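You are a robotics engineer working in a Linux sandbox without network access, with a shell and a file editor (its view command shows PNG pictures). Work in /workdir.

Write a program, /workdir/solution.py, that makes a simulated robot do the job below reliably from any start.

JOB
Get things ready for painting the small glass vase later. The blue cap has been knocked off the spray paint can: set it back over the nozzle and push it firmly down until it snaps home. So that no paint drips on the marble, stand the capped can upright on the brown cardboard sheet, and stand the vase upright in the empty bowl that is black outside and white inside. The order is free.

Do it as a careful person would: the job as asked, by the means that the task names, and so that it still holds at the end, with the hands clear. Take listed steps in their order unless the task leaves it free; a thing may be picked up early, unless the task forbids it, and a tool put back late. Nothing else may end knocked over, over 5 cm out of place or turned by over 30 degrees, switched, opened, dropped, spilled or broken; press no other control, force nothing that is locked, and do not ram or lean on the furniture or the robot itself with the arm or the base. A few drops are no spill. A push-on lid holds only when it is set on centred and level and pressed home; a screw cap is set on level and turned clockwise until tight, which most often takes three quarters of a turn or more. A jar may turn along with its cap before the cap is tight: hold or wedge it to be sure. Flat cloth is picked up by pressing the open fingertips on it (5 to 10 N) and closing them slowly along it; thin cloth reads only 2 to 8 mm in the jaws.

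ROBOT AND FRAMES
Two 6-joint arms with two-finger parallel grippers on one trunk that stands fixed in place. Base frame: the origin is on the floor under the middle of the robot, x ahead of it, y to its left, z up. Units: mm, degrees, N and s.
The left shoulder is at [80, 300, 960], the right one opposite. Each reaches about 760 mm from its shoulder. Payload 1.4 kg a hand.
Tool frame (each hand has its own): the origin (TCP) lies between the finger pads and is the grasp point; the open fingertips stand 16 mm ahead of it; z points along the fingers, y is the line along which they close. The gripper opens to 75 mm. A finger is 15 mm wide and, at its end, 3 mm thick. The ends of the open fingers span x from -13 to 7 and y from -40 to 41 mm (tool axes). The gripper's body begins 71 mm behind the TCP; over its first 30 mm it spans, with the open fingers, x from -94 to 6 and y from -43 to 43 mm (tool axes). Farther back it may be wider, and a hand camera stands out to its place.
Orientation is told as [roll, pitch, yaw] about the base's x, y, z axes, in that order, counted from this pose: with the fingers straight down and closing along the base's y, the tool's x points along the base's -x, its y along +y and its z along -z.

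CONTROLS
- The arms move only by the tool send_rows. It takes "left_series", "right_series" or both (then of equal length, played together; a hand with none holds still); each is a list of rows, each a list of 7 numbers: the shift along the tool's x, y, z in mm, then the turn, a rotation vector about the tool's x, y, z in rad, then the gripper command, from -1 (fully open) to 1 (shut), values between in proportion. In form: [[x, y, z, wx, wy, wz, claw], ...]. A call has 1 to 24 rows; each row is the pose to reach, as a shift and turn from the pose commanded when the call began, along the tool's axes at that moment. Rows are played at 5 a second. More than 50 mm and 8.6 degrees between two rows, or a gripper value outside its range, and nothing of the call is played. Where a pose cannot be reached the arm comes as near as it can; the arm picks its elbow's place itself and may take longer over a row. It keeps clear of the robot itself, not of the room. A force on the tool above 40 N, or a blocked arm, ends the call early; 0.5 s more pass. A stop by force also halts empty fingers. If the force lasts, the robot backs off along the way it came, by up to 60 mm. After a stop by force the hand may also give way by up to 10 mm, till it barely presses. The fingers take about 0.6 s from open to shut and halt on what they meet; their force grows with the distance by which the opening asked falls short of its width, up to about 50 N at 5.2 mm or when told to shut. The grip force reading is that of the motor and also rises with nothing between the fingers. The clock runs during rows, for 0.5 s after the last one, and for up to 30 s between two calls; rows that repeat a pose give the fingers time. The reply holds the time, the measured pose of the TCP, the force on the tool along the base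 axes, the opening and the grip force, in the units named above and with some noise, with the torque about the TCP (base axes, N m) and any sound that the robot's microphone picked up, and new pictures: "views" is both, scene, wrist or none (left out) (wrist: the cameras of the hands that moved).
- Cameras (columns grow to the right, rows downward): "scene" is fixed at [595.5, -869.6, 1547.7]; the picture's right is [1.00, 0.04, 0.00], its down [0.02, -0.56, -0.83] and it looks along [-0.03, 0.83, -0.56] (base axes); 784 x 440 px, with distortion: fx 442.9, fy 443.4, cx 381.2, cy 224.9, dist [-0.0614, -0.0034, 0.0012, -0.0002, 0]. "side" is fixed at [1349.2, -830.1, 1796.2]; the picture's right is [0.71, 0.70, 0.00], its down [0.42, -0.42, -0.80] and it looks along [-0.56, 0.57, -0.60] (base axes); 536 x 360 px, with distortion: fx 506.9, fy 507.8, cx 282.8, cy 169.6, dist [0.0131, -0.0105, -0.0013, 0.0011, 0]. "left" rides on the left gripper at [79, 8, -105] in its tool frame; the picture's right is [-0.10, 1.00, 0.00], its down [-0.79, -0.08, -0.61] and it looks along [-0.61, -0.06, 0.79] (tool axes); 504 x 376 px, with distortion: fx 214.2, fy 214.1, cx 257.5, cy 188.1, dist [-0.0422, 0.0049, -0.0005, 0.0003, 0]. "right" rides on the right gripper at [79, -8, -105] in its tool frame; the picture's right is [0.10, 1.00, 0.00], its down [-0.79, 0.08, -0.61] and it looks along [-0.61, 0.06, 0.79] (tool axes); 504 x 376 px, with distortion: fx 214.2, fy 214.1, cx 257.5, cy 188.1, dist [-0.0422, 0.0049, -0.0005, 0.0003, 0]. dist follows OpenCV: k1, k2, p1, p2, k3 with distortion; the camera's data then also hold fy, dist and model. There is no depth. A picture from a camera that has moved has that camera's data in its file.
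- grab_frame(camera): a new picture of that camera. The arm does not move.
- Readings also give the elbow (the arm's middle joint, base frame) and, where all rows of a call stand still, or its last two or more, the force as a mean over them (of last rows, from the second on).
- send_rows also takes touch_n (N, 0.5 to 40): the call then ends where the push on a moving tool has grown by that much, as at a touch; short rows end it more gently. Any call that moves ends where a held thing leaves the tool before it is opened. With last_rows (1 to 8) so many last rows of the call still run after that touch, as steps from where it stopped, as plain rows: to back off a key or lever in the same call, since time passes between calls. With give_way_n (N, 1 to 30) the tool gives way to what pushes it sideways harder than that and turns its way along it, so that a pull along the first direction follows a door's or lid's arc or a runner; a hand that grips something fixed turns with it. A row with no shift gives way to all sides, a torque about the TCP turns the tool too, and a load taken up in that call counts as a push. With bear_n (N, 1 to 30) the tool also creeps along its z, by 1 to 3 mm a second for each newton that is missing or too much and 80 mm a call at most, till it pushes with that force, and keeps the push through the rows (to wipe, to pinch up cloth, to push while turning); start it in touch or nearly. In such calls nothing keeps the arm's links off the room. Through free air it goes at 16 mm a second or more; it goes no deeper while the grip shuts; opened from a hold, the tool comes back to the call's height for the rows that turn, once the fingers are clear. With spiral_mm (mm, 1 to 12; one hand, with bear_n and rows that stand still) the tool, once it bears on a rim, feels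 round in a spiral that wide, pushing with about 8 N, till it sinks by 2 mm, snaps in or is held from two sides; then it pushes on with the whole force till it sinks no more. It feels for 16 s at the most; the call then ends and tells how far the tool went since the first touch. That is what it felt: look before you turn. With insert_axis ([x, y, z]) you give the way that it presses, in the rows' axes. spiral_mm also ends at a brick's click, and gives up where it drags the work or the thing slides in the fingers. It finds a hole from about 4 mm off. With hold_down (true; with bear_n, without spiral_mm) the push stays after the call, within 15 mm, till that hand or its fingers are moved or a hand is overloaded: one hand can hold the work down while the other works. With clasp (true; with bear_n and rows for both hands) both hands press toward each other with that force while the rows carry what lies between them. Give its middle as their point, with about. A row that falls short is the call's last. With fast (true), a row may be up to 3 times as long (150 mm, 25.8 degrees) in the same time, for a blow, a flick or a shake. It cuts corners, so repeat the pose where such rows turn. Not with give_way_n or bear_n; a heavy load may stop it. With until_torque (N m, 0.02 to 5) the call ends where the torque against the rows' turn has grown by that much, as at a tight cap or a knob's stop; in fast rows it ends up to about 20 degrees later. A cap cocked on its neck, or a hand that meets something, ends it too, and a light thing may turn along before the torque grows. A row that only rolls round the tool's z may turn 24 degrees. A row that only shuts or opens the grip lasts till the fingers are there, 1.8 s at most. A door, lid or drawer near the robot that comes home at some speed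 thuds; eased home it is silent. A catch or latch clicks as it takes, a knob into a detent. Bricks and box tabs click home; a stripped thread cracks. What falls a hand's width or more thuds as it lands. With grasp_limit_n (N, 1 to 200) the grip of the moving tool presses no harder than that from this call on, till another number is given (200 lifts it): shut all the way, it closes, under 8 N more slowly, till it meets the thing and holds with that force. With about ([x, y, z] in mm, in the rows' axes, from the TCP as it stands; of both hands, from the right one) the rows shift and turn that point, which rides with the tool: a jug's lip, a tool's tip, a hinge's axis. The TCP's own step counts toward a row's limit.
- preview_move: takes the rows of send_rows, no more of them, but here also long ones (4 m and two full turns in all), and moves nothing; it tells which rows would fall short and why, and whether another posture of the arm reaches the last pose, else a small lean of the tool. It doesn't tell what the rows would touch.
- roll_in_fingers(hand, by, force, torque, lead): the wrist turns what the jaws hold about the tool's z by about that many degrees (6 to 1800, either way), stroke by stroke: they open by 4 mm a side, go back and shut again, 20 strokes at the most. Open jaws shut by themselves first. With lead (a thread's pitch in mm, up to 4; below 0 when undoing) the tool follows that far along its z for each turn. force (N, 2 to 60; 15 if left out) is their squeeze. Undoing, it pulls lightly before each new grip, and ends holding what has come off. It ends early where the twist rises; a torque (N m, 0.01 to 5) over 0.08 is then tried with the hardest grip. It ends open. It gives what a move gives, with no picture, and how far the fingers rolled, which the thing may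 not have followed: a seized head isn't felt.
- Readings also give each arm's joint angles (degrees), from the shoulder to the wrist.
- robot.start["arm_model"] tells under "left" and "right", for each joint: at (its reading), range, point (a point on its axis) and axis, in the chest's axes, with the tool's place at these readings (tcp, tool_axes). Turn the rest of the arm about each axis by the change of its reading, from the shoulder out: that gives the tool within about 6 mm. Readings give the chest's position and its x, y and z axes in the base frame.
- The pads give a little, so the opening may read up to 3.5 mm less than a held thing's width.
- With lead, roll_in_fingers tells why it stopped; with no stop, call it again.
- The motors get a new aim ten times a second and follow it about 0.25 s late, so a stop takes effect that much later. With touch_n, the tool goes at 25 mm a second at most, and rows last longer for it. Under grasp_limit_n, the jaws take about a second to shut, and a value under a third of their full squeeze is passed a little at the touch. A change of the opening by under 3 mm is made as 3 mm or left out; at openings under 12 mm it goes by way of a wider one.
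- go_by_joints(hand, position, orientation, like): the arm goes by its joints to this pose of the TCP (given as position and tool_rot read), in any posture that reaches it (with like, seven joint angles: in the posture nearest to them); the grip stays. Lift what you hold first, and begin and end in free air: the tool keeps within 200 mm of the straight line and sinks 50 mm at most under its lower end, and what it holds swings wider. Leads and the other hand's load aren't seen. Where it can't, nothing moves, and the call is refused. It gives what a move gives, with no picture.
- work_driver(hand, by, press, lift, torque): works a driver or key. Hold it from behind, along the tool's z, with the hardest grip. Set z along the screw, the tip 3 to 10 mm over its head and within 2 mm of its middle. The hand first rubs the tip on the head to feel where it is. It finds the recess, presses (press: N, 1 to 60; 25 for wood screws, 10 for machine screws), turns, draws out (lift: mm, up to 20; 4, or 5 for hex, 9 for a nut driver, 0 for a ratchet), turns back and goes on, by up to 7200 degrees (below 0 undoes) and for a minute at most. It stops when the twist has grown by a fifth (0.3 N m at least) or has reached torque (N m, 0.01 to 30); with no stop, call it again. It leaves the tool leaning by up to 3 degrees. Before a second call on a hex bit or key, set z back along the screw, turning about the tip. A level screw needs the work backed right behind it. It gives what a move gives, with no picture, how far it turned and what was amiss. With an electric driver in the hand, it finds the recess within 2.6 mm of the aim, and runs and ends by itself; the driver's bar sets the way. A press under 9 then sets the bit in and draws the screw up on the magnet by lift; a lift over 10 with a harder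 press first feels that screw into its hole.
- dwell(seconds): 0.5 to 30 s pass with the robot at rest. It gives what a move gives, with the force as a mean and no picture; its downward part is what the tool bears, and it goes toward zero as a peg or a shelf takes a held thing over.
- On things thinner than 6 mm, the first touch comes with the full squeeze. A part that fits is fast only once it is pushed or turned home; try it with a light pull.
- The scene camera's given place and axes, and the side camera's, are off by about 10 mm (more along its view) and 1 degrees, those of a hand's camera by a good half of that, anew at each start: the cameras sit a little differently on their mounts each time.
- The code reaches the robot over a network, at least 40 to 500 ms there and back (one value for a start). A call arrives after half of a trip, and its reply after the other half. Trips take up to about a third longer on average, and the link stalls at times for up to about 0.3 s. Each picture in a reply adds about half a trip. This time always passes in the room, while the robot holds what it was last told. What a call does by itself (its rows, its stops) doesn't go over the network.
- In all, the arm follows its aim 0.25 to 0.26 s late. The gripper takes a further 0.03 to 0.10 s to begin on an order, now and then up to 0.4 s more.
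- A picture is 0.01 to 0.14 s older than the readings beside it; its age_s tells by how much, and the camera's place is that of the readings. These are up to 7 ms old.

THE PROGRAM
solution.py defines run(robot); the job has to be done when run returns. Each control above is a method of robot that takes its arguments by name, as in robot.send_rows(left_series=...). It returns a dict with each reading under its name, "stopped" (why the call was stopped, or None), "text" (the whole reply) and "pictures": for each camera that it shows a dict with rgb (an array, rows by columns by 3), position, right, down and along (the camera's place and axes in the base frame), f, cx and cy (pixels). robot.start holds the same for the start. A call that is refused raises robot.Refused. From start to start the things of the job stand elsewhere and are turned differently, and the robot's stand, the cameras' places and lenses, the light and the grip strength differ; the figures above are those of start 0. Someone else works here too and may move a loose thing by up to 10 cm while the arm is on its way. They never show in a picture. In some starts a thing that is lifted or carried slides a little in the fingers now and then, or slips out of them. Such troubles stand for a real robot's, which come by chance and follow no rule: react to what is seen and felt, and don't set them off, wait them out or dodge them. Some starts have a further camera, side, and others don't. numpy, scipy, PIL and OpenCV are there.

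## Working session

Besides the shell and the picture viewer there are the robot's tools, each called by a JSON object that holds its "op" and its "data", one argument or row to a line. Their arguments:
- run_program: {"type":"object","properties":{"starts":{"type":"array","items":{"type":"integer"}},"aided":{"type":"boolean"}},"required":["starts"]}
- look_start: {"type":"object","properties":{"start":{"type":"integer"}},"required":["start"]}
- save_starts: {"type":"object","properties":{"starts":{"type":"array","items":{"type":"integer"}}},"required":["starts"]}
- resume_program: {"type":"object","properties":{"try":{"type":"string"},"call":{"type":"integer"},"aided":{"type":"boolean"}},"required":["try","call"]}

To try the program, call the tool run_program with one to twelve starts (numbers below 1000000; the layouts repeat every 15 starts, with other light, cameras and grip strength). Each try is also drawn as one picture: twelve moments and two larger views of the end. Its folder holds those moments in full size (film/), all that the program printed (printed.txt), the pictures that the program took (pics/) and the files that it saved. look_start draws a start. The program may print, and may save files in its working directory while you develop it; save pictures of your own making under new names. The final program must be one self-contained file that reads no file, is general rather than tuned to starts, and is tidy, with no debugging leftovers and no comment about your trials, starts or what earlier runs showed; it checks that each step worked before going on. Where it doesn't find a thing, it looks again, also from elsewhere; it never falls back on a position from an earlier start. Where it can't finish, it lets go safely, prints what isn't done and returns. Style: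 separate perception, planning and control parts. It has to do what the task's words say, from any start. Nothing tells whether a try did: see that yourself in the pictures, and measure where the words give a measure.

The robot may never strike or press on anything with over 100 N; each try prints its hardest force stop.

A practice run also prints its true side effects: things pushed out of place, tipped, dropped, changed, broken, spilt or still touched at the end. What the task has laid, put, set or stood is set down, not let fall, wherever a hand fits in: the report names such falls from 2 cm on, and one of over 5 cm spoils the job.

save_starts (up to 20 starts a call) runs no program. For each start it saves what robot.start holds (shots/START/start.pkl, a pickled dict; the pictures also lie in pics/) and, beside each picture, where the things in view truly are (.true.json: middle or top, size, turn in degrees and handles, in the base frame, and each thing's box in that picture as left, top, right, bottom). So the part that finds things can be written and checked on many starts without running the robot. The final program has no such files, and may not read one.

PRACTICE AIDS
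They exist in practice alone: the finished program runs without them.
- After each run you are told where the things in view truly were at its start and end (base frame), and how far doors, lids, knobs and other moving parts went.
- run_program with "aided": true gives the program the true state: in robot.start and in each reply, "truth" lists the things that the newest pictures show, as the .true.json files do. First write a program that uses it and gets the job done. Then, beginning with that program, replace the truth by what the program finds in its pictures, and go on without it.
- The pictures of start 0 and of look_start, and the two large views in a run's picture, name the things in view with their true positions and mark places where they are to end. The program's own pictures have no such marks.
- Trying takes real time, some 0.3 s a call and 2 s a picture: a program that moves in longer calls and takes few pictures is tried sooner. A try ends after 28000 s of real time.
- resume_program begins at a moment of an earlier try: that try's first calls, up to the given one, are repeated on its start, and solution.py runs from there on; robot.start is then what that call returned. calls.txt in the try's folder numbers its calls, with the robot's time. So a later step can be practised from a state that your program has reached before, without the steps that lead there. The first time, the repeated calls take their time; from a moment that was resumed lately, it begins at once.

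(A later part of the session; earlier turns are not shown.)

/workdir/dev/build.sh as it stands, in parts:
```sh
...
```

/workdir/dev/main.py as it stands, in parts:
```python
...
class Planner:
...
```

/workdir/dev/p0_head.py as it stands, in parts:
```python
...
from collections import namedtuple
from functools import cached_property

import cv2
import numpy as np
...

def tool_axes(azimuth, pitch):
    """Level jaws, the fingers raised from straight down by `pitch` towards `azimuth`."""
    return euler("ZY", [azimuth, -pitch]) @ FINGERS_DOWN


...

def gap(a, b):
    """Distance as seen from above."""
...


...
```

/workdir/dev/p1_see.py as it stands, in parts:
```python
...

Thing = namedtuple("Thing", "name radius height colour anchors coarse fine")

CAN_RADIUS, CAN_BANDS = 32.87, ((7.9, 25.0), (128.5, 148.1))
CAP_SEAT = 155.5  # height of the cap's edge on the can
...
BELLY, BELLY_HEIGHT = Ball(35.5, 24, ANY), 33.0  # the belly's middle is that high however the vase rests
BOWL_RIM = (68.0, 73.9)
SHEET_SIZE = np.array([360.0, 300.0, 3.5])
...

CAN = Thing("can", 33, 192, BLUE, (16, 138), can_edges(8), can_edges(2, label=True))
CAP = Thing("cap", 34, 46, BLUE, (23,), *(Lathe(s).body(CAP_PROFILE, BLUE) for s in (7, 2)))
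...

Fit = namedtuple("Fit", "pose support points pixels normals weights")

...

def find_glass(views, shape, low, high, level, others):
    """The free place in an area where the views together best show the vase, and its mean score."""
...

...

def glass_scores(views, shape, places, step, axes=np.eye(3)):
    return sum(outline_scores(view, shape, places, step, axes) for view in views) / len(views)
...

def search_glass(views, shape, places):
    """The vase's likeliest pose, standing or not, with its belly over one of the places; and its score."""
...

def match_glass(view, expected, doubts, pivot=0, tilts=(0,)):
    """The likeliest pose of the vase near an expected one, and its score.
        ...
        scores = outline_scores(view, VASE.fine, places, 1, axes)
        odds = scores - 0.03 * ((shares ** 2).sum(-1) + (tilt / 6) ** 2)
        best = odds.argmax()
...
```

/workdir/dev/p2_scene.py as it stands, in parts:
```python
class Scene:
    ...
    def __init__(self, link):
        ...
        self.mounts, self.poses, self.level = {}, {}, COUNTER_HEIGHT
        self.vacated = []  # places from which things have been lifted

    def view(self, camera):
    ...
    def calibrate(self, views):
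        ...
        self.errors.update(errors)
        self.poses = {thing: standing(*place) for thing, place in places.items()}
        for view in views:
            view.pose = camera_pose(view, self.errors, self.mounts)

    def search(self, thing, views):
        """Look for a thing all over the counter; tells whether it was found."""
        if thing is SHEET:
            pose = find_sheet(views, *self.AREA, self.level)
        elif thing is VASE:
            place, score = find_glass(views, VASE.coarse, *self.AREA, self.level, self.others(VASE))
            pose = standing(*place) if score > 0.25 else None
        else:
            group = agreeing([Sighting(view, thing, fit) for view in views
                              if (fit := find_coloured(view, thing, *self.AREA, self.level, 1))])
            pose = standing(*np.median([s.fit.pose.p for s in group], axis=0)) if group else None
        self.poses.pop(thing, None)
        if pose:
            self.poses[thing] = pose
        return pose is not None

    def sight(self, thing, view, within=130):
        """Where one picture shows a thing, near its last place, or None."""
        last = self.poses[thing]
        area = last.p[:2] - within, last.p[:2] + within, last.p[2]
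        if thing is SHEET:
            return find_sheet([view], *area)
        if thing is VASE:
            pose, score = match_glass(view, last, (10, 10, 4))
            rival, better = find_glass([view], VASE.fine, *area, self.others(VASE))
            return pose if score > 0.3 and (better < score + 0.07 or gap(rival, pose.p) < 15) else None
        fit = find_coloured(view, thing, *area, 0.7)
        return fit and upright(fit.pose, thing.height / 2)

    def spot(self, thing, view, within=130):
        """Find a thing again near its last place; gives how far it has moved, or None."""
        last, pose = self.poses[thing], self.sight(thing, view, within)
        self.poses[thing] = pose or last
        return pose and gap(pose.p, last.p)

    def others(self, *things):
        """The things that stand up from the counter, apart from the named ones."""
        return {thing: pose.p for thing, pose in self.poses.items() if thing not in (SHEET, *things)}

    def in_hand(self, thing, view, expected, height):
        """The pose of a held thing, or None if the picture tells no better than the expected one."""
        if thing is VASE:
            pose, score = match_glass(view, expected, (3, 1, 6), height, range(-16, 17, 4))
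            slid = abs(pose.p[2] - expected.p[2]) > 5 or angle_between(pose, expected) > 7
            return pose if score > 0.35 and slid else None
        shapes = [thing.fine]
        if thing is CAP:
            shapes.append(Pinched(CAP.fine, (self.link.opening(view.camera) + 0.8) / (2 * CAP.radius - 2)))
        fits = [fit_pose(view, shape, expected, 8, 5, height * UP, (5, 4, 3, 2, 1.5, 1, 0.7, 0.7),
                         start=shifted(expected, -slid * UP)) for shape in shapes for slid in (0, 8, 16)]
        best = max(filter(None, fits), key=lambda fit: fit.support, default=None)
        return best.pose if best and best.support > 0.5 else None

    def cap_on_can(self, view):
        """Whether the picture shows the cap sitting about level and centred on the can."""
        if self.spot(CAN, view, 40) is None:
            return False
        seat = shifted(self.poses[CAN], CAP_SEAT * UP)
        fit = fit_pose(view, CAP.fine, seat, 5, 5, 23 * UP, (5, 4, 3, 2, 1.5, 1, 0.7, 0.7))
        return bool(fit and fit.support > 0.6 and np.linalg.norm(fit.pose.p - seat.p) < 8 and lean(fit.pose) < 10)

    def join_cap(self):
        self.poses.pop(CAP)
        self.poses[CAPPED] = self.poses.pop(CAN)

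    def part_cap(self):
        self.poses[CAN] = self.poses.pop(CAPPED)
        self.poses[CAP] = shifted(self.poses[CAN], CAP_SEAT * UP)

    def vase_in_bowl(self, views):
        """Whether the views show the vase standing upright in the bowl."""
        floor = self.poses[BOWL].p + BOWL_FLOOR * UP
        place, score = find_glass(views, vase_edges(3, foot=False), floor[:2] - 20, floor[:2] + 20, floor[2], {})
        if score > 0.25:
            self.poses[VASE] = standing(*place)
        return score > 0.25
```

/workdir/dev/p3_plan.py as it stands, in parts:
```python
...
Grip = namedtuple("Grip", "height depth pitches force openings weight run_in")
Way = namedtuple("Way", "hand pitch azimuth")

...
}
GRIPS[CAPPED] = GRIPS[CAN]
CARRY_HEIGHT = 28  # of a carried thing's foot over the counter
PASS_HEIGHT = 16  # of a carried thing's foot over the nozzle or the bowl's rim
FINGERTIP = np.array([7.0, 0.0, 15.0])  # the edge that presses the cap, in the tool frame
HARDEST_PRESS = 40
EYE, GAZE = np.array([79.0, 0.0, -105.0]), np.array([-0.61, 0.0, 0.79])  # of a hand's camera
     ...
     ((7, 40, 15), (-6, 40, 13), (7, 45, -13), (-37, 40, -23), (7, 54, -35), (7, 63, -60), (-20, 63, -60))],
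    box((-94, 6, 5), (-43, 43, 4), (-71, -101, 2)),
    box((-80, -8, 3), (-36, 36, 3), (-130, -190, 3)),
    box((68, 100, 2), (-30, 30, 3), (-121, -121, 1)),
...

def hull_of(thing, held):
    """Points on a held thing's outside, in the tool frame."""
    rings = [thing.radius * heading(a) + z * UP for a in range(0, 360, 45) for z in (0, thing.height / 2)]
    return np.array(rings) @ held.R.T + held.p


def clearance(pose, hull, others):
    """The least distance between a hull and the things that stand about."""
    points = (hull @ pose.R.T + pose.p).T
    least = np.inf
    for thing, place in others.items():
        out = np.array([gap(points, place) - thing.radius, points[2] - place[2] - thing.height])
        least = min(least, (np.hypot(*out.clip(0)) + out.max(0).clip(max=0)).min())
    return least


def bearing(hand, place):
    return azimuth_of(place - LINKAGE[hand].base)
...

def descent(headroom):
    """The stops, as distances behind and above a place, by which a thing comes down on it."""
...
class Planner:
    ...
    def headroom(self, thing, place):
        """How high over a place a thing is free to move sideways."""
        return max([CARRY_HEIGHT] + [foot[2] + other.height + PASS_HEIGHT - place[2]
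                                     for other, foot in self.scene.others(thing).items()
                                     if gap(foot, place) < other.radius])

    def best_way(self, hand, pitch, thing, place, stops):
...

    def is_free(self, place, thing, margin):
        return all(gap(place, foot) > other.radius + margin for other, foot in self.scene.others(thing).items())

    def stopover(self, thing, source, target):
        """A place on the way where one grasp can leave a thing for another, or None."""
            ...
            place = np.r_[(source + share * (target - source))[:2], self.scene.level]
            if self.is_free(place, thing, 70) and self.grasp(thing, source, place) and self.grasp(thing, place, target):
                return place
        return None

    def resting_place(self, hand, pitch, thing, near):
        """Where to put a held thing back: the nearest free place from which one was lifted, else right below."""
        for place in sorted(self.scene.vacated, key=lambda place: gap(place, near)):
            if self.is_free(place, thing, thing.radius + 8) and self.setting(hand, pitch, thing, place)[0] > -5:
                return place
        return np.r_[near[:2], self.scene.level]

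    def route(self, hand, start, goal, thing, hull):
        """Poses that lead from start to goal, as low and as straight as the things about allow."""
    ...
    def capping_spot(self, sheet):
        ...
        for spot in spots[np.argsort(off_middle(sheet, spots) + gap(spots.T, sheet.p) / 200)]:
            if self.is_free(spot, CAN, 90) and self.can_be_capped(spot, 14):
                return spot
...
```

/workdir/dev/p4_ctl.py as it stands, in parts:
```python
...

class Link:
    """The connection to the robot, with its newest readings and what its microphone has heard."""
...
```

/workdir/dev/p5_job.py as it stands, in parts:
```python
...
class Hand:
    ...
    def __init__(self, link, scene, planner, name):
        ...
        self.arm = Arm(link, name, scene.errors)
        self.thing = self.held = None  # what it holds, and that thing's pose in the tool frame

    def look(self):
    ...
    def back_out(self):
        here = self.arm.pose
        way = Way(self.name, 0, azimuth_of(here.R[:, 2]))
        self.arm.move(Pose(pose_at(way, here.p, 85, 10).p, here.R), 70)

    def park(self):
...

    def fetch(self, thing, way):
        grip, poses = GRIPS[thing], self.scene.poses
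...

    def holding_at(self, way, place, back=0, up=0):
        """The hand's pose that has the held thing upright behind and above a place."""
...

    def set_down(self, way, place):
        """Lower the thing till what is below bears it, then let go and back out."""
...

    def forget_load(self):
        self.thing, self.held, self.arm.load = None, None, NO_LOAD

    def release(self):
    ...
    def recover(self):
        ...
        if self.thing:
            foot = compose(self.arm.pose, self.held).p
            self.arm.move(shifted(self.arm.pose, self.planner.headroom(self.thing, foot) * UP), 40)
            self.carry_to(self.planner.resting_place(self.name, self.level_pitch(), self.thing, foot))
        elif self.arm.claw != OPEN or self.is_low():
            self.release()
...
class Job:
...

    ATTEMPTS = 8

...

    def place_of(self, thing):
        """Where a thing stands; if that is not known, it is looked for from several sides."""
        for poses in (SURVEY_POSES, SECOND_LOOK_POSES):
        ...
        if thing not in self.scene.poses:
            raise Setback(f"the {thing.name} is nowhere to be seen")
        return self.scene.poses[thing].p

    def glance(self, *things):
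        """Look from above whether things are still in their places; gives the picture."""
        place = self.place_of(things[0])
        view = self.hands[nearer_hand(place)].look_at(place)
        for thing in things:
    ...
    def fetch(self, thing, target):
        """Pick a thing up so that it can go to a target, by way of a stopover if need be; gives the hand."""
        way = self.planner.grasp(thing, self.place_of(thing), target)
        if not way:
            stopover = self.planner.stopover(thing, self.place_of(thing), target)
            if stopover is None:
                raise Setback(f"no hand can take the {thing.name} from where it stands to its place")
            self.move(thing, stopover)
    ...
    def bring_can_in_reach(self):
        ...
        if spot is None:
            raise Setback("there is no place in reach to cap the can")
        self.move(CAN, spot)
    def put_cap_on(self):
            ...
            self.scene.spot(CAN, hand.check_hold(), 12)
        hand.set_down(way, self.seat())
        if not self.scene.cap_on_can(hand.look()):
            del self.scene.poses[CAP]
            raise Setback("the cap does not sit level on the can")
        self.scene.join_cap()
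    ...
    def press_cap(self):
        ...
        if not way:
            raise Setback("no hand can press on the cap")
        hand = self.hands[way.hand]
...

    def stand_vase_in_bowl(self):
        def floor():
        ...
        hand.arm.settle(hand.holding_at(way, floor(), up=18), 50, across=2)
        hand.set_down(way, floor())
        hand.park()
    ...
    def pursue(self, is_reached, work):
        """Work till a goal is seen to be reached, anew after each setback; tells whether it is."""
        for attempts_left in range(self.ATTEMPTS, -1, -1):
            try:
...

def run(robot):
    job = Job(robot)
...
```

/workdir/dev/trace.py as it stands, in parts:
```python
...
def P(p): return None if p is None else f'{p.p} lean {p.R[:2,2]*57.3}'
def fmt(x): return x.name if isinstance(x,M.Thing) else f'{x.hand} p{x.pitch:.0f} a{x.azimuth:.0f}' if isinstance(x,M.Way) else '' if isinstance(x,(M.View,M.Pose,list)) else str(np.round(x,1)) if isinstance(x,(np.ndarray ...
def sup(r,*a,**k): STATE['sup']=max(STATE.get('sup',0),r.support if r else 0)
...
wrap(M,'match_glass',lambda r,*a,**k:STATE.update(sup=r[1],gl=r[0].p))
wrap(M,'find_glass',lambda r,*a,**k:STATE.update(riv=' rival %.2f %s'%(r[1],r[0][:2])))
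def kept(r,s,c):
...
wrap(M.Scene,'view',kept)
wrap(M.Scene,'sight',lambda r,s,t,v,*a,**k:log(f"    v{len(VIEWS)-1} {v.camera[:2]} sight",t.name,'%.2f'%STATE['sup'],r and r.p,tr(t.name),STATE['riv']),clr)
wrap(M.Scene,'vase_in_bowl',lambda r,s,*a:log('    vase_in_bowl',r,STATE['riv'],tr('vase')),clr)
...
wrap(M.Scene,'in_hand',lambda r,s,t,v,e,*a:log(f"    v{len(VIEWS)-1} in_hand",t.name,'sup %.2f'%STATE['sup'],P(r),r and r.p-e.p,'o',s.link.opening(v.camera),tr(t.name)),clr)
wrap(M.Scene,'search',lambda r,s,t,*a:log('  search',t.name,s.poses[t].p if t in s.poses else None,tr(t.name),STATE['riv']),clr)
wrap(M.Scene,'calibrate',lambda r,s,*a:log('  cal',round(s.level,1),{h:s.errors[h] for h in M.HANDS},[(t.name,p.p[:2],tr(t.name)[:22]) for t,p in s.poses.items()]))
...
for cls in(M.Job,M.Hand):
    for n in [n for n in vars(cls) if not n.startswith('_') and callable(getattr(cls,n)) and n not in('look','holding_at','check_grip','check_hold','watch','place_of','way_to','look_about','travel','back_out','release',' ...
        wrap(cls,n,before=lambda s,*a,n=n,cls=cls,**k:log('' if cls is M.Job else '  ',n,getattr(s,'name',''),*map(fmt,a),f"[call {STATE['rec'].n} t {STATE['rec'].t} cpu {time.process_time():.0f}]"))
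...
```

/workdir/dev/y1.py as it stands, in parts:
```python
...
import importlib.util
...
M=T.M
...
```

```bash
cd /workdir/dev; python3 - <<'E'
def sub(s,a,b,n=1):
    assert s.count(a)>=1,a
    return s.replace(a,b) if n==0 else s.replace(a,b,n)
# ---------------- geometry
s=open('p0_head.py').read()
s=sub(s,'''def tool_axes(azimuth, pitch):
    """Level jaws, the fingers raised from straight down by `pitch` towards `azimuth`."""
    return euler("ZY", [azimuth, -pitch]) @ FINGERS_DOWN
''','''def tool_axes(azimuth, pitch, roll=0):
    """The fingers raised from straight down by `pitch` towards `azimuth`; without roll the jaws are level."""
    return euler("ZYZ", [azimuth, -pitch, -roll]) @ FINGERS_DOWN
''')
s=sub(s,'''def gap(a, b):''','''def is_fallen(pose):
    return lean(pose) > 15


def gap(a, b):''')
open('p0_head.py','w').write(s)

# ---------------- see
s=open('p1_see.py').read()
s=sub(s,'''Thing = namedtuple("Thing", "name radius height colour anchors coarse fine")

''','''class Thing:
    """A thing of the job: its bulk as (height, radius) pairs, its colour, and its edges, coarse and fine.

    `anchors` are heights at which it shows that colour.
    """

    def __init__(self, name, profile, colour, anchors, coarse, fine):
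        self.name, self.colour, self.anchors, self.coarse, self.fine = name, colour, anchors, coarse, fine
        self.profile = np.array(profile, float).T
        self.height, self.radius = self.profile.max(1)

    def distance(self, pose, points):
        """How far points lie outside the thing when it is at a pose; negative inside."""
        x, y, z = np.moveaxis((points - pose.p) @ pose.R, -1, 0)
        out = np.array([np.hypot(x, y) - np.interp(z, *self.profile), np.maximum(z - self.height, -z)])
        return np.hypot(*out.clip(0)) + out.max(0).clip(max=0)


''')
a=s.index('CAN = Thing('); b=s.index('Fit = namedtuple')
s=s[:a]+'''CAN = Thing("can", ((0, 33), (192, 33)), BLUE, (16, 138), can_edges(8), can_edges(2, label=True))
CAP = Thing("cap", CAP_PROFILE, BLUE, (23,), *(Lathe(s).body(CAP_PROFILE, BLUE) for s in (7, 2)))
CAPPED = Thing("capped can", ((0, 34), (201.7, 34)), BLUE, (16, 138, 180),
               capped_edges(8), capped_edges(2, label=True))
BOWL = Thing("bowl", ((0, 55), (30, 70), (68, 75)), BRIGHT, (68,),
             *(Lathe(s).circle(Lathe.RIM, *BOWL_RIM, 0, BRIGHT) for s in (12, 4)))
VASE = Thing("vase", VASE_PROFILE, ANY, (), vase_edges(6), vase_edges(3))
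SHEET = Thing("sheet", ((0, 180), (4, 180)), BROWN, (), sheet_edges(25), sheet_edges(8))

'''+s[b:]
a=s.index('def find_glass('); b=s.index('def glass_scores')
s=s[:a]+s[b:]
a=s.index('def search_glass('); b=s.index('def match_glass')
s=s[:a]+'''def find_glass(views, shape, places, may_have_fallen=True):
    """The vase's likeliest pose with its belly over one of the places, and its score."""
    bellies = places + BELLY_HEIGHT * UP
    bellies = bellies[peaks(bellies, glass_scores(views, BELLY, bellies, 6), 8, 20) or [0]]
    options = []
    for leans, tilt in [((0,), 0)] + [((40, 60, 80, 100), 15)] * may_have_fallen:
        turns = axes_along(leaning(leans, 14))
        axes, middles = np.tile(turns, (len(bellies), 1, 1)), np.repeat(bellies, len(turns), 0)
        feet = middles - BELLY_HEIGHT * axes[..., 2]
        for i in peaks(middles, glass_scores(views, VASE.coarse, feet, 6, axes), 3, 10) or [0]:
            pose, score = refine_glass(views, shape, Pose(feet[i], axes[i]), BELLY_HEIGHT, (15, 15, tilt / 4), tilt)
            options.append((score - 0.002 * tilt, pose if is_fallen(pose) else upright(pose, BELLY_HEIGHT), score))
    return max(options, key=lambda option: option[0])[1:]


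'''+s[b:]
s=sub(s,'''(tilt / 6) ** 2)''','''(2.7 * tilt / (max(tilts) or 1)) ** 2)''')
open('p1_see.py','w').write(s)

# ---------------- scene
s=open('p2_scene.py').read()
s=sub(s,'''        self.vacated = []  # places from which things have been lifted
''','''        self.ground = []  # places at which things have stood on the counter
''')
s=sub(s,'''        self.poses = {thing: standing(*place) for thing, place in places.items()}
''','''        self.poses = {thing: standing(*place) for thing, place in places.items()}
        self.ground = list(places.values())
''')
a=s.index('    def search('); b=s.index('    def spot(')
s=s[:a]+'''    def search(self, thing, views):
        """Look for a thing all over the counter; tells whether it was found."""
        if thing is SHEET:
            pose = find_sheet(views, *self.AREA, self.level)
        elif thing is VASE:
            pose, score = find_glass(views, VASE.fine, self.open_places(*self.AREA, self.level))
            pose = pose if score > 0.25 else None
        else:
            group = agreeing([Sighting(view, thing, fit) for view in views
                              if (fit := find_coloured(view, thing, *self.AREA, self.level, 1))
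                              and self.room(fit.pose.p, thing) > thing.radius / 2])
            pose = standing(*np.median([s.fit.pose.p for s in group], axis=0)) if len(group) > 1 else None
        self.poses.pop(thing, None)
        if pose:
            self.poses[thing] = pose
            self.ground += [pose.p] * (not is_fallen(pose))
        return pose is not None

    def sight(self, thing, view, within=130):
        """Where one picture shows a thing, near its last place, or None."""
        last = self.poses[thing]
        area = last.p[:2] - within, last.p[:2] + within, last.p[2]
        if thing is SHEET:
            return find_sheet([view], *area)
        if thing is VASE and is_fallen(last):
            pose, score = refine_glass([view], VASE.fine, last, VASE.height / 2, (8, 8, 4), 5)
            return pose if score > 0.25 else None
        if thing is VASE:
            pose, score = match_glass(view, last, (10, 10, 4))
            rival, better = find_glass([view], VASE.fine, self.open_places(*area), may_have_fallen=False)
            return pose if score > 0.3 and (better < score + 0.07 or gap(rival.p, pose.p) < 15) else None
        fit = find_coloured(view, thing, *area, 0.7)
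        return fit and upright(fit.pose, thing.height / 2)

'''+s[b:]
a=s.index('    def others('); b=s.index('    def in_hand(')
s=s[:a]+'''    def others(self, *things):
        """The things that stand up from the counter, apart from the named ones, with their poses."""
        return {thing: pose for thing, pose in self.poses.items() if thing not in (SHEET, *things)}

    def room(self, places, thing):
        """How far it is from places on the counter to the nearest of the other things."""
        column = places[..., None, :] + np.outer((10, 35, 60), UP)
        return np.min([other.distance(pose, column).min(-1) for other, pose in self.others(thing).items()]
                      + [np.full(places.shape[:-1], np.inf)], axis=0)

    def open_places(self, low, high, level):
        """The places in an area at which the vase could be."""
        places = lattice(low, high, 5, [level])
        return places[self.room(places, VASE) > 18]

'''+s[b:]
s=sub(s,'''            pose, score = match_glass(view, expected, (3, 1, 6), height, range(-16, 17, 4))
            slid = abs(pose.p[2] - expected.p[2]) > 5 or angle_between(pose, expected) > 7
            return pose if score > 0.35 and slid else None
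''','''            pose, score = match_glass(view, expected, (4, 1, 6), height, range(-swing, swing + 1, 4))
            slid = abs(pose.p[2] - expected.p[2]) > 5 or angle_between(pose, expected) > 7
            return pose if score > 0.35 and slid else None
''')
s=sub(s,'''    def in_hand(self, thing, view, expected, height):
        """The pose of a held thing, or None if the picture tells no better than the expected one."""
''','''    def in_hand(self, thing, view, expected, height, swing=16):
        """The pose of a held thing, or None if the picture tells no better than the expected one.

        It is held at `height`, and the vase may have swung about that point by up to `swing` degrees.
        """
''')
a=s.index('    def cap_on_can('); b=s.index('    def join_cap(')
s=s[:a]+'''    def cap_on_can(self, view):
        """Look for the cap on top of the can; tells whether it sits there about level and centred."""
        self.poses.pop(CAP, None)
        if self.spot(CAN, view, 40) is None:
            return False
        seat = shifted(self.poses[CAN], CAP_SEAT * UP)
        fits = [fit_pose(view, CAP.fine, seat, 8, 10, 23 * UP, (5, 4, 3, 2, 1.5, 1, 0.7, 0.7),
                         start=shifted(seat, rise * UP)) for rise in (0, 10)]
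        best = max(filter(None, fits), key=lambda fit: fit.support, default=None)
        if not best or best.support < 0.6:
            return False
        self.poses[CAP] = upright(best.pose, 23)
        return np.linalg.norm(best.pose.p - seat.p) < 8 and lean(best.pose) < 10

'''+s[b:]
a=s.index('    def vase_in_bowl(')
s=s[:a]+'''    def vase_in_bowl(self, views):
        """Look for the vase in the bowl; tells whether it stands upright there."""
        floor = self.poses[BOWL].p + BOWL_FLOOR * UP
        pose, score = find_glass(views, vase_edges(3, foot=False), lattice(floor[:2] - 25, floor[:2] + 25, 5, floor[2:]))
        if score > 0.25:
            self.poses[VASE] = pose
        return score > 0.25 and not is_fallen(pose)
'''
open('p2_scene.py','w').write(s)

# ---------------- plan
s=open('p3_plan.py').read()
s=sub(s,'''Way = namedtuple("Way", "hand pitch azimuth")''','''Way = namedtuple("Way", "hand pitch azimuth roll", defaults=[0])''')
s=sub(s,'''GRIPS[CAPPED] = GRIPS[CAN]
''','''GRIPS[CAPPED] = GRIPS[CAN]
LIGHT_GRIP = 4  # under this force the vase, held by its lip, swings upright
BY_LIP = Grip(111, -5, range(15, 61, 5), LIGHT_GRIP, (26, 42), 1.0, ((110, 45), (75, 15), (40, 0), (15, 0), (0, 0)))
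BY_BELLY = Grip(30, -3, range(15, 61, 5), 12, (60, 73), 1.5, ((140, 70), (100, 30), (60, 0), (35, 0), (0, 0)))
''')
s=sub(s,'''    box((-94, 6, 5), (-43, 43, 4), (-71, -101, 2)),
''','''    box((7, 7, 1), (-20, 20, 3), (-65, -65, 1)),
    box((-94, 6, 5), (-43, 43, 4), (-71, -101, 2)),
''')
a=s.index('def hull_of('); b=s.index('def bearing(')
s=s[:a]+'''def hull_of(thing, held):
    """Points on a held thing's outside, in the tool frame."""
    rings = [np.interp(max(z, 30), *thing.profile) * heading(a) + z * UP
             for a in range(0, 360, 45) for z in (0, thing.height / 2, thing.height)]
    return np.array(rings) @ held.R.T + held.p


def clearance(pose, hull, others):
    """The least distance between a hull and the things that stand about."""
    points = hull @ pose.R.T + pose.p
    return min((thing.distance(where, points).min() for thing, where in others.items()), default=np.inf)


'''+s[b:]
s=sub(s,'''def descent(headroom):''','''def pinch_pose(way, grip, pose, back=0, up=0):
    """The hand's pose on its way, along its fingers, to a grasp of a fallen thing."""
    axes = tool_axes(way.azimuth, way.pitch, way.roll)
    return Pose(on_axis(pose, grip.height) + (grip.depth - back) * axes[:, 2] + up * UP, axes)


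def descent(headroom):''')
s=sub(s,'''        return max([CARRY_HEIGHT] + [foot[2] + other.height + PASS_HEIGHT - place[2]
                                     for other, foot in self.scene.others(thing).items()
                                     if gap(foot, place) < other.radius])
''','''        return max([CARRY_HEIGHT] + [pose.p[2] + other.height + PASS_HEIGHT - place[2]
                                     for other, pose in self.scene.others(thing).items()
                                     if gap(pose.p, place) < other.radius])
''')
a=s.index('    def is_free('); b=s.index('    def stopover(')
s=s[:a]+'''    def pinch(self, grip, pose, hands=HANDS):
        """The merit of the best way to take the fallen vase by a grip, and that way; below 0 if there is none."""
        point, options = on_axis(pose, grip.height), [(-np.inf, None)]
        fingers = HAND_HULL[:, 2] > -30
        for hand, swing, pitch, roll in product(hands, range(-90, 91, 15), grip.pitches, range(-45, 46, 15)):
            way = Way(hand, pitch, bearing(hand, point) + swing, roll)
            grasp = pinch_pose(way, grip, pose)
            skew = abs(np.degrees(np.arcsin(grasp.R[:, 1] @ pose.R[:, 2])))
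            if skew > (25 if grip is BY_LIP else 12) or self.slack(hand, grasp) < 0:
                continue
            points = HAND_HULL @ grasp.R.T + grasp.p
            over = points[:, 2] - self.scene.level
            merit = min(12, 4 + self.merit(hand, [grasp, pinch_pose(way, grip, pose, 50)], VASE),
                        VASE.distance(pose, points[~fingers]).min() - 4, over[~fingers].min() - 8,
                        3 * over[fingers].min())
            options += [(merit / (1 + skew / 25 + abs(roll) / 60 + pitch / 200), way)] * int(merit > 0)
        return max(options, key=lambda option: option[0])

    def free_places(self, thing, near, margin):
        """Places with room for a thing, the nearest first; they lie among those where things have stood."""
        ground = np.array(self.scene.ground)[:, :2]
        places = lattice(ground.min(0) + (20, 0), ground.max(0) + (0, 40), 20, [self.scene.level])
        places = places[self.scene.room(places, thing) > margin]
        return places[np.argsort(gap(places.T, near))]

    def relaying(self, way, pose):
        """Where to lay the vase, held by its belly, so that its lip comes in reach: the hand's pose, or None."""
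        grasp = pinch_pose(way, BY_BELLY, pose)
        held, best = relative(grasp, pose), (0, None)
        for place in self.free_places(VASE, LINKAGE[way.hand].base, 70)[:12:3]:
            for swing in (-60, -30, 0, 30, 60):
                there = Pose(np.r_[place[:2], grasp.p[2]],
                             tool_axes(bearing(way.hand, place) + swing, way.pitch, way.roll))
                if self.merit(way.hand, [there], VASE, np.concatenate([HAND_HULL, hull_of(VASE, held)])) > 6:
                    merit = self.pinch(BY_LIP, compose(there, held), [way.hand])[0] - abs(swing) / 60
                    best = max(best, (merit, there), key=lambda option: option[0])
            if best[0] > 6:
                break
        return best[1]

'''+s[b:]
s=sub(s,'''            if self.is_free(place, thing, 70) and self.grasp(thing, source, place) and self.grasp(thing, place, target):
''','''            if (self.scene.room(place, thing) > 70 and self.grasp(thing, source, place)
                    and self.grasp(thing, place, target)):
''')
a=s.index('    def resting_place('); b=s.index('    def route(')
s=s[:a]+'''    def resting_place(self, hand, pitch, thing, near):
        """Where to stand a held thing for the time being: the nearest free place in reach, else right below."""
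        for place in self.free_places(thing, near, thing.radius + 25):
            if self.setting(hand, pitch, thing, place)[0] > 3:
                return place
        return np.r_[near[:2], self.scene.level]

'''+s[b:]
s=sub(s,'''self.is_free(spot, CAN, 90)''','''self.scene.room(spot, CAN) > 90''')
open('p3_plan.py','w').write(s)
s=open('p0_head.py').read()
s=sub(s,'from functools import cached_property\n','from functools import cached_property\nfrom itertools import product\n')
open('p0_head.py','w').write(s)
E
python3 - <<'E'
import numpy as np
from scipy.spatial.transform import Rotation as R
F=np.diag([-1,1,-1.])
e=lambda a,b:R.from_euler(a,b,degrees=True).as_matrix()
print(abs(e('ZY',[20,-40])@F@e('z',15)-e('ZYZ',[20,-40,-15])@F).max())
E
grep -h 'in_hand vase' /workdir/runs/024_*/trace.txt | awk '{printf "%s ", $5}'
```

```text
2.220446049250313e-16
0.54 0.54 0.56 0.62 0.61 0.60 0.59 0.62 0.60 0.61 0.59 0.57 0.64 0.66 0.64 0.63 0.65 0.63 0.61 0.34 0.22 0.65 0.63 0.57 0.57 0.63 0.61 0.61 0.63 0.61 0.64 
```

```bash
cd /workdir/dev; python3 - <<'E'
def sub(s,a,b,n=1):
    assert s.count(a)>=1,a
    return s.replace(a,b) if n==0 else s.replace(a,b,n)
s=open('p1_see.py').read()
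s=sub(s,'''((shares ** 2).sum(-1) + (2.7 * tilt / (max(tilts) or 1)) ** 2)''','''((shares ** 2).sum(-1) + min(4, (tilt / 6) ** 2))''')
open('p1_see.py','w').write(s)

s=open('p2_scene.py').read()
a=s.index('    def in_hand('); b=s.index('        shapes = [thing.fine]')
s=s[:a]+'''    def in_hand(self, thing, view, expected, height):
        """The pose of a thing that is held at `height`, or None if the picture does not show it."""
        if thing is VASE:
            pose, score = match_glass(view, expected, (4, 1, 6), LIP_HEIGHT, range(-32, 33, 4))
            slid = abs(pose.p[2] - expected.p[2]) > 5 or angle_between(pose, expected) > 5
            return None if score < 0.4 else pose if slid else expected
'''+s[b:]
open('p2_scene.py','w').write(s)
s=open('p1_see.py').read()
s=sub(s,'BOWL_RIM = (68.0','LIP_HEIGHT = 114.0\nBOWL_RIM = (68.0')
open('p1_see.py','w').write(s)

s=open('p3_plan.py').read()
a=s.index('    def free_places('); b=s.index('    def stopover(')
s=s[:a]+'''    def free_places(self, thing, near, margin):
        """Places with room for a thing, the nearest first; they lie among those where things have stood."""
        low, high = self.scene.ground()
        places = lattice(low + (20, 0), high, 20, [self.scene.level])
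        places = places[self.scene.room(places, thing) > margin]
        return places[np.argsort(gap(places.T, near))]

    def relaying(self, way, pose):
        """Where to lay the vase, held by its belly, so that its lip comes in reach: the hand's pose, or None."""
        grasp = pinch_pose(way, BY_BELLY, pose)
        held, best = relative(grasp, pose), (0, None)
        hull = np.concatenate([HAND_HULL, hull_of(VASE, held)])
        for place in self.free_places(VASE, LINKAGE[way.hand].base, 60)[:30:4]:
            for swing in (-75, -50, -25, 0, 25, 50, 75):
                there = Pose(np.r_[place[:2], grasp.p[2]],
                             tool_axes(bearing(way.hand, place) + swing, way.pitch, way.roll))
                laid = compose(there, held)
                if (on_axis(laid, LIP_HEIGHT)[0] > self.scene.ground()[0][0]
                        and self.merit(way.hand, [there], VASE, hull) > 6):
                    merit = self.pinch(BY_LIP, laid, [way.hand])[0] - abs(swing) / 75
                    best = max(best, (merit, there), key=lambda option: option[0])
            if best[0] > 6:
                break
        return best[1]

'''+s[b:]
open('p3_plan.py','w').write(s)
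s=open('p2_scene.py').read()
s=s.replace('self.ground = []','self.stands = []').replace('self.ground = list','self.stands = list').replace('self.ground +=','self.stands +=')
s=sub(s,'''    def open_places(''','''    def ground(self):
        """Two corners of an area that surely is counter, as things have stood all round it."""
        return np.min(self.stands, axis=0)[:2], np.max(self.stands, axis=0)[:2] + (0, 50)

    def open_places(''')
open('p2_scene.py','w').write(s)

s=open('p4_ctl.py').read()
s=sub(s,'''class Link:''','''class Impasse(Setback):
    """No way to go on is seen."""


class Link:''')
open('p4_ctl.py','w').write(s)

s=open('p5_job.py').read()
s=sub(s,'''        self.thing = self.held = None  # what it holds, and that thing's pose in the tool frame
''','''        self.thing = self.grip = self.held = None  # what it holds, how, and its pose in the tool frame
''')
s=sub(s,'''        here = self.arm.pose
        way = Way(self.name, 0, azimuth_of(here.R[:, 2]))
        self.arm.move(Pose(pose_at(way, here.p, 85, 10).p, here.R), 70)
''','''        here = self.arm.pose
        back, up = (85, 10) if here.p[2] > self.scene.level + 88 else (45, 75)
        self.arm.move(Pose(pose_at(Way(self.name, 0, azimuth_of(here.R[:, 2])), here.p, back, up).p, here.R), 70)
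''')
a=s.index('    def fetch(self, thing, way):'); b=s.index('    def holding_at(')
s=s[:a]+'''    def take(self, thing, grip, approach):
        """Close in on a thing, looking again at each stop, and grip it.

        `approach` gives the hand's pose for the thing's pose and a stop.
        """
        poses = self.scene.poses
        self.arm.move(perch(self.name, poses[thing].p))
        self.travel(approach(poses[thing], *grip.run_in[0]))
        self.watch(thing, 30)
        for stop in grip.run_in[1:]:
            move = self.arm.settle if stop[0] < 80 else self.arm.move
            move(approach(poses[thing], *stop), 70)
            self.watch(thing)
        if np.linalg.norm(self.arm.pose.p - approach(poses[thing]).p) > 3:
            self.arm.settle(approach(poses[thing]), 40)
        self.arm.grip(SHUT, grip.force)
        self.thing, self.grip, self.held = thing, grip, relative(self.arm.pose, poses[thing])
        self.held = shifted(self.held, on_axis(self.held, grip.height) * [0, -1, 0])
        self.check_grip()

    def fetch(self, thing, way):
        grip = GRIPS[thing]
        self.take(thing, grip, lambda pose, *stop: grasp_pose(way, thing, pose.p, *stop))
        self.held = Pose(self.held.p, self.held.R @ euler("z", way.azimuth))
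        self.arm.lift(self.planner.headroom(thing, self.scene.poses[thing].p),
                      on_axis(self.held, 0.4 * thing.height), grip.weight)
        self.check_hold()

    def draw_nearer(self, way, there):
        """Take the fallen vase by its belly and lay it down again with the hand at `there`."""
        self.take(VASE, BY_BELLY, partial(pinch_pose, way, BY_BELLY))
        there = Pose(np.r_[there.p[:2], self.arm.pose.p[2]], there.R)
        self.arm.lift(CARRY_HEIGHT, on_axis(self.held, 0.4 * VASE.height), BY_BELLY.weight)
        self.travel(shifted(there, CARRY_HEIGHT * UP), 70)
        self.check_grip()
        self.set_down(there)
        self.watch(VASE, 40)
        self.park()

    def stand_up(self, way):
        """Raise the fallen vase by its lip, so lightly that it swings upright, and stand it on the counter."""
        self.take(VASE, BY_LIP, partial(pinch_pose, way, BY_LIP))
        start, lip = self.arm.pose, on_axis(self.held, LIP_HEIGHT)
        lying = compose(start, self.held)
        belly, length = on_axis(lying, BELLY_HEIGHT), LIP_HEIGHT - BELLY_HEIGHT
        self.arm.load = lip, -0.7 * UP
        for rise in (0.7, 1.5, 5):
            self.arm.move(Pose(belly + (length + 5) * unit(lying.R[:, 2] + rise * UP) - start.R @ lip, start.R), 50)
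            self.hang(lip)
        self.arm.lift(self.planner.headroom(VASE, belly - BELLY_HEIGHT * UP), lip, GRIPS[VASE].weight)
        self.arm.move(Pose(self.arm.pose.p, tool_axes(way.azimuth, HANGING_PITCH)), 50)
        self.hang(lip)
        self.check_hold()
        self.put_back()

    def hang(self, lip):
        """Take the vase to hang straight down from its lip (tool frame)."""
        here = self.arm.pose
        self.held = relative(here, Pose(here.p + here.R @ lip - LIP_HEIGHT * UP, euler("z", azimuth_of(here.R[:, 2]))))

    def holds(self):
        low, high = self.grip.openings
        return low < self.link.opening(self.name) < high

    def check_grip(self):
        if not self.holds():
            raise Setback(f"the jaws read {self.link.opening(self.name):.0f} mm, not the {self.thing.name}'s width")

    def check_hold(self):
        """Make sure that the thing is still held and see how it sits now; gives the picture.

        A vase that does not hang straight is let swing upright.
        """
        for loosened in (False, True):
            view = self.look()
            self.check_grip()
            pose = self.scene.in_hand(self.thing, view, compose(self.arm.pose, self.held), self.grip.height)
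            if self.thing is not VASE or loosened or pose and lean(pose) < 11:
                break
            self.arm.grip(SHUT, LIGHT_GRIP)
        if pose:
            self.held = relative(self.arm.pose, pose)
        return view

'''+s[b:]
a=s.index('    def set_down('); b=s.index('    def forget_load(')
s=s[:a]+'''    def set_down(self, pose):
        """Lower the hand to a pose, and on till what is below bears the thing; then let go and back out."""
        point, force = self.arm.load
        if self.grip is GRIPS[VASE]:
            self.arm.grip(SHUT, LIGHT_GRIP)
        lowest = pose.p[2] - 25
        while True:
            self.arm.move(pose, 25)
            before = self.arm.pose.p[2]
            self.arm.push(point, np.linspace(force[2], 1.5, 7)[1:])
            sunk = before - self.arm.pose.p[2]
            if sunk < 6:
                break
            pose = shifted(pose, -sunk * UP)
            if pose.p[2] < lowest:
                raise Setback(f"nothing bears the {self.thing.name}")
        self.arm.push(point, [0])
        left = compose(self.arm.pose, self.held)
        self.scene.poses[self.thing] = left if self.grip is BY_BELLY else upright(left, 0)
        self.release()
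        self.back_out()

    def carry_to(self, place):
        """Take the held thing to a free place and stand it there."""
        way = self.way_to(place)
        self.travel(self.holding_at(way, place, up=CARRY_HEIGHT), 90)
        self.check_hold()
        self.arm.settle(self.holding_at(way, place, up=15), 40, across=3)
        self.set_down(self.holding_at(way, place))

    def put_back(self):
        """Leave the held thing on the counter nearby."""
        pose = compose(self.arm.pose, self.held)
        if self.grip is BY_BELLY:
            height = on_axis(pose, BELLY_HEIGHT)[2] - BELLY_HEIGHT - self.scene.level
            return self.set_down(shifted(self.arm.pose, -height * UP))
        rise = self.planner.headroom(self.thing, pose.p) + min(0, self.scene.level - pose.p[2] + CARRY_HEIGHT)
        self.arm.move(shifted(self.arm.pose, max(0, rise) * UP), 40)
        self.carry_to(self.planner.resting_place(self.name, self.level_pitch(), self.thing, pose.p))

'''+s[b:]
s=sub(s,'''        self.thing, self.held, self.arm.load = None, None, NO_LOAD
''','''        self.thing = self.grip = self.held = None
        self.arm.load = NO_LOAD
''')
s=sub(s,'''            foot = compose(self.arm.pose, self.held).p
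            self.arm.move(shifted(self.arm.pose, self.planner.headroom(self.thing, foot) * UP), 40)
            self.carry_to(self.planner.resting_place(self.name, self.level_pitch(), self.thing, foot))
''','''            self.put_back()
''')
s=sub(s,'''            raise Setback(f"the {thing.name} is nowhere to be seen")''','''            raise Impasse(f"the {thing.name} is nowhere to be seen")''')
s=sub(s,'''        way = self.planner.grasp(thing, self.place_of(thing), target)
        if not way:
''','''        if is_fallen(self.pose_of(thing)):
            self.stand_vase_up()
        way = self.planner.grasp(thing, self.place_of(thing), target)
        if not way:
''')
s=sub(s,'''raise Setback(f"no hand can take the {thing.name} from''','''raise Impasse(f"no hand can take the {thing.name} from''')
s=sub(s,'''raise Setback("there is no place in reach''','''raise Impasse("there is no place in reach''')
s=sub(s,'''raise Setback("no hand can press''','''raise Impasse("no hand can press''')
s=sub(s,'''    def place_of(self, thing):
        """Where a thing stands; if''','''    def pose_of(self, thing):
        """Where a thing is; if''')
s=sub(s,'''        return self.scene.poses[thing].p

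    def glance(''','''        return self.scene.poses[thing]

    def place_of(self, thing):
        return self.pose_of(thing).p

    def glance(''')
s=sub(s,'''        hand.set_down(way, self.seat())
        if not self.scene.cap_on_can(hand.look()):
            del self.scene.poses[CAP]
            raise''','''        hand.set_down(hand.holding_at(way, self.seat()))
        if not self.scene.cap_on_can(hand.look()):
            raise''')
s=sub(s,'hand.set_down(way, floor())','hand.set_down(hand.holding_at(way, floor()))')
s=sub(s,'''    def stand_vase_in_bowl(self):''','''    def stand_vase_up(self):
        """Raise the fallen vase; where its lip is out of reach, it is first drawn nearer."""
        _, way = self.planner.pinch(BY_LIP, self.pose_of(VASE))
        if not way:
            _, way = self.planner.pinch(BY_BELLY, self.pose_of(VASE))
            there = way and self.planner.relaying(way, self.pose_of(VASE))
            if not there:
                raise Impasse("the vase lies where no hand can take it")
            self.hands[way.hand].draw_nearer(way, there)
            _, way = self.planner.pinch(BY_LIP, self.pose_of(VASE))
            if not way:
                raise Setback("the vase's lip is still out of reach")
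        hand = self.hands[way.hand]
        hand.stand_up(way)
        hand.watch(VASE, 30)
        hand.park()

    def stand_vase_in_bowl(self):''')
a=s.index('        for attempts_left in range(')
b=s.index('def run(robot)')
s=s[:a]+'''        attempts = self.ATTEMPTS
        while attempts >= 0:
            try:
                if is_reached():
                    return True
                if attempts:
                    work()
            except Setback as setback:
                print("Setback:", setback)
                attempts -= 4 * isinstance(setback, Impasse)
                self.recover()
            attempts -= 1
        return False


'''+s[b:]
s=sub(s,'ATTEMPTS = 8','ATTEMPTS = 12')
open('p5_job.py','w').write(s)
s=open('p3_plan.py').read()
s=sub(s,'CARRY_HEIGHT = 28','HANGING_PITCH = 60\nCARRY_HEIGHT = 28')
open('p3_plan.py','w').write(s)
s=open('p0_head.py').read()
s=sub(s,'import cached_property','import cached_property, partial')
open('p0_head.py','w').write(s)

s=open('trace.py').read()
s=sub(s,'''wrap(M,'find_glass',lambda r,*a,**k:STATE.update(riv=' rival %.2f %s'%(r[1],r[0][:2])))''','''wrap(M,'find_glass',lambda r,*a,**k:STATE.update(riv=' rival %.2f %s'%(r[1],Q(r[0]))))
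wrap(M,'refine_glass',lambda r,*a,**k:STATE.update(sup=r[1]) if a[-1]==5 else 0)
def Q(p): return p and (f'{p.p}' if not M.is_fallen(p) else f'mid {M.on_axis(p,58)} lean {M.lean(p):.0f} az {M.azimuth_of(p.R[:,2]):.0f}')
wrap(M.Planner,'pinch',lambda r,s,g,p,*a:a or log('    pinch',g.height,'%.1f'%r[0],r[1] and fmt(r[1])))
wrap(M.Planner,'relaying',lambda r,s,*a:log('    relaying',r and (r.p,M.azimuth_of(r.R[:,2]))))''')
s=sub(s,'''STATE['sup'],r and r.p,tr(t.name)''','''STATE['sup'],Q(r),tr(t.name)''')
s=sub(s,"""f'{x.hand} p{x.pitch:.0f} a{x.azimuth:.0f}'""","""f'{x.hand} p{x.pitch:.0f} a{x.azimuth:.0f} r{x.roll}'""")
s=sub(s,"'place_of',","'place_of','pose_of','take','hang',")
s=sub(s,"s.poses[t].p if t in s.poses else None,tr","Q(s.poses.get(t)),tr")
open('trace.py','w').write(s)
E
sh build.sh; cat pl.py
```

```text
import sys,pickle; sys.path.insert(0,'/workdir/dev')
from main import *
np.set_printoptions(precision=0,suppress=True,linewidth=200)
LAY={0:((724,-92),(620,-20),(530,47),(770,229),(655,-349,-175)),1:((493,-118),(570,-20),(488,81),(696,52),(645,-345,0)),2:((604,-118),(570,-20),(523,183),(685,194),(602,-376,0)),3:((624,-171),(620,-70),(564,101),(723,60),(702,-400,0)),4:((531,-155),(470,-20),(561,76),(548,254),(545,-345,0)),5:((505,-114),(570,-20),(520,191),(671,164),(645,-345,0)),6:((549,-117),(520,-20),(633,61),(561,250),(595,-345,0)),7:((558,-64),(620,30),(534,220),(711,260),(713,-317,2)),8:((550,-112),(620,-20),(596,207),(751,143),(648,-348,0)),9:((617,-141),(570,-20),(496,183),(710,104),(575,-385,87)),10:((669,-108),(570,-20),(558,185),(709,83),(645,-345,0)),11:((563,25),(420,130),(389,234),(546,240),(483,-223,0)),12:((596,-76),(470,-20),(437,223),(617,157),(545,-345,0)),13:((706,-121),(620,-20),(545,136),(722,181),(720,-361,0)),14:((605,-62),(520,30),(431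,201),(653,143),(581,-315,0))}
class S(Scene):
    def __init__(s,k):
        s.errors={h:np.zeros(9) for h in HANDS}; s.level=910; s.vacated=[]
        a=LAY[k]; s.poses={t:standing(*p,910) for t,p in zip((CAN,CAP,VASE,BOWL),a)}; s.poses[SHEET]=Pose(np.array([*a[4][:2],910.]),euler('z',a[4][2]))
def W(w): return w and f'{w.hand[0]}{w.pitch:.0f}/{w.azimuth:.0f}'
if __name__=='__main__':
  for k in LAY:
    s=S(k); P=Planner(s); sh=s.poses[SHEET]; spot=P.capping_spot(sh); can=s.poses[CAN].p
    inplace=P.can_be_capped(can,10) and P.grasp(CAP,s.poses[CAP].p,can+CAP_SEAT*UP)
    o=f'{k} spot {(spot-sh.p)[:2]} off {off_middle(sh,spot):.2f} inplace {W(inplace)} can {W(P.grasp(CAN,can,spot))}'
    s.poses[CAN]=standing(*spot); o+=f' cap {W(P.grasp(CAP,s.poses[CAP].p,spot+CAP_SEAT*UP))}'; s.join_cap()
    o+=f' press {W(P.press(spot+CAPPED.height*UP))} mid {W(P.grasp(CAPPED,spot,sh.p))}'
    fl=s.poses[BOWL].p+8*UP; w=P.grasp(VASE,s.poses[VASE].p,fl); o+=f' vase {W(w)}'
    if w: o+=f' set {P.setting(w.hand,w.pitch,VASE,fl)[0]:.0f} look {P.slack("left",overlook("left",fl)):.0f} {P.slack("right",overlook("right",sh.p)):.0f}'
    print(o)
```

```bash
cd /workdir/dev; python3 - <<'E'
s=open('p5_job.py').read()
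a=s.index('        rise = self.planner.headroom(self.thing, pose.p) + min'); b=s.index('        self.carry_to(self.planner.resting_place')
s=s[:a]+'''        below = np.r_[pose.p[:2], self.scene.level]
        rise = below[2] + self.planner.headroom(self.thing, below) - pose.p[2]
        self.arm.move(shifted(self.arm.pose, max(0, rise) * UP), 40)
'''+s[b:]
open('p5_job.py','w').write(s)
s=open('pl.py').read()
s=s.replace('s.vacated=[]','s.stands=[np.array([*p[:2],910.]) for p in LAY[k]]')
open('pl.py','w').write(s)
E
sh build.sh; python3 pl.py | cut -c1-170; cat > h2.py <<'E'
from pl import *
import time
rng=np.random.default_rng(1); res=[]
for k in list(LAY)*2:
    s=S(k); P=Planner(s); v,b=s.poses[VASE].p,s.poses[BOWL].p
    while True:
        c=v+rng.uniform(0,.7)*(b-v)+rng.normal(size=3)*[35,35,0]+40*heading(bearing('left',v)); az=rng.uniform(0,360)
        ax=heading(az)*np.cos(np.radians(10))-UP*np.sin(np.radians(10)); pose=Pose(c+30*UP-58*ax,axes_along(ax))
        if clearance(pose,hull_of(VASE,standing(0,0,0)),s.others(VASE))>0 and min(pose.p[0],on_axis(pose,116)[0])>LAY[k][1][0]-115: break
    s.poses[VASE]=pose; t0=time.time()
    m,w=P.pinch(BY_LIP,pose); o=f'{k} r {gap(c,LINKAGE["left"].base):.0f} rel {(az-bearing("left",c)+180)%360-180:.0f} room {clearance(pose,hull_of(VASE,standing(0,0,0)),s.others(VASE)):.0f} lip {m:.0f} {W(w)}'
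    if not w:
        m,w=P.pinch(BY_BELLY,pose); o+=f' belly {m:.0f} {W(w)}'
        if w: th=P.relaying(w,pose); o+=f' relay {th and th.p}'
    print(o,'%.0fs'%(time.time()-t0))
E
python3 h2.py
```

```text
0 spot [-50.  -4.] off 1.00 inplace False can r80/17 cap r58/39 press r58/-6 mid r70/-6 vase l82/-28 set 20 look 31 31
1 spot [-40.   0.] off 0.80 inplace r50/-7 can r70/23 cap r58/29 press r58/-5 mid r70/-5 vase l75/-27 set 20 look 31 28
2 spot [0. 0.] off 0.00 inplace False can r70/18 cap r58/29 press r58/-8 mid r70/-8 vase l66/-14 set 19 look 31 23
3 spot [-100.    0.] off 2.00 inplace False can r70/13 cap r58/22 press r58/-10 mid r70/-10 vase l79/-22 set 19 look 31 31
4 spot [0. 0.] off 0.00 inplace r50/34 can r70/17 cap r50/34 press r55/-5 mid r70/-5 vase l66/-24 set 19 look 17 15
5 spot [-40.   0.] off 0.80 inplace None can r70/23 cap r58/29 press r58/-5 mid r70/-5 vase l66/-13 set 19 look 31 28
6 spot [0. 0.] off 0.00 inplace r54/7 can r70/21 cap r54/31 press r58/-5 mid r70/-5 vase l66/-23 set 19 look 20 23
7 spot [-101.   16.] off 2.00 inplace None can r70/25 cap r58/31 press r58/-0 mid r70/-0 vase l66/-10 set 19 look 31 31
8 spot [-40.   0.] off 0.80 inplace None can r70/21 cap r58/27 press r58/-5 mid r70/-5 vase l82/-10 set 20 look 31 28
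9 spot [0. 0.] off 0.00 inplace False can r70/16 cap r54/29 press r58/-9 mid r70/-9 vase l75/-27 set 20 look 31 20
10 spot [-40.   0.] off 0.80 inplace False can r70/17 cap r58/29 press r58/-5 mid r70/-5 vase l75/-13 set 20 look 31 28
11 spot [0. 0.] off 0.00 inplace False can r70/33 cap r50/50 press r52/10 mid r70/10 vase l66/-11 set 19 look 17 6
12 spot [0. 0.] off 0.00 inplace False can r70/23 cap r50/34 press r55/-5 mid r70/-5 vase l66/-36 set 19 look 28 15
13 spot [-110.   10.] off 2.20 inplace False can r70/15 cap r58/27 press r58/-5 mid r70/-5 vase l70/-19 set 19 look 31 31
14 spot [0. 0.] off 0.00 inplace False can r70/24 cap r54/36 press r58/-2 mid r70/-2 vase l66/-39 set 19 look 31 20
0 r 650 rel 130 room 46 lip 5 l50/-44 0s
1 r 554 rel 34 room 2 lip 2 l40/-21 0s
2 r 551 rel -42 room 6 lip -inf None belly 2 l45/-58 relay [543. 244. 947.] 2s
3 r 545 rel -170 room 30 lip 9 l20/-6 0s
4 r 572 rel -39 room 26 lip 1 l40/-38 0s
5 r 483 rel -83 room 46 lip 7 l30/-82 0s
6 r 652 rel 109 room 80 lip -inf None belly 2 l50/-39 relay None 0s
7 r 526 rel -101 room 9 lip 5 l40/46 0s
8 r 548 rel -172 room 42 lip 9 l20/9 0s
9 r 482 rel -154 room 61 lip 11 l15/9 0s
10 r 590 rel 8 room 8 lip -inf None belly 8 l35/3 relay [578. 235. 947.] 2s
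11 r 322 rel -145 room 38 lip 10 l15/26 0s
12 r 411 rel 70 room 69 lip 10 l20/54 0s
13 r 585 rel 88 room 8 lip -inf None belly 6 l40/-67 relay [565. 239. 947.] 1s
14 r 480 rel -54 room 19 lip 7 l25/-54 0s
0 r 574 rel 60 room 57 lip 2 l40/17 0s
1 r 484 rel -120 room 72 lip 9 l25/33 0s
2 r 489 rel 179 room 15 lip 11 l15/-12 0s
3 r 559 rel 70 room 44 lip 4 l35/12 0s
4 r 608 rel -5 room 59 lip -inf None belly 9 l35/-21 relay [490. 115. 947.] 1s
5 r 515 rel -65 room 13 lip -inf None belly 8 l40/-69 relay [525. 235. 947.] 1s
6 r 604 rel 24 room 21 lip -inf None belly 6 l50/28 relay [540. 115. 947.] 2s
7 r 561 rel -121 room 11 lip 9 l45/42 0s
8 r 610 rel -105 room 6 lip 2 l45/29 0s
9 r 478 rel 59 room 101 lip 8 l25/35 0s
10 r 616 rel -117 room 4 lip -inf None belly -inf None 0s
11 r 319 rel -80 room 23 lip 8 l20/-81 0s
12 r 436 rel -83 room 40 lip 8 l20/-85 0s
13 r 530 rel -86 room 47 lip 5 l30/-63 0s
14 r 406 rel -90 room 100 lip 9 r45/80 0s
```

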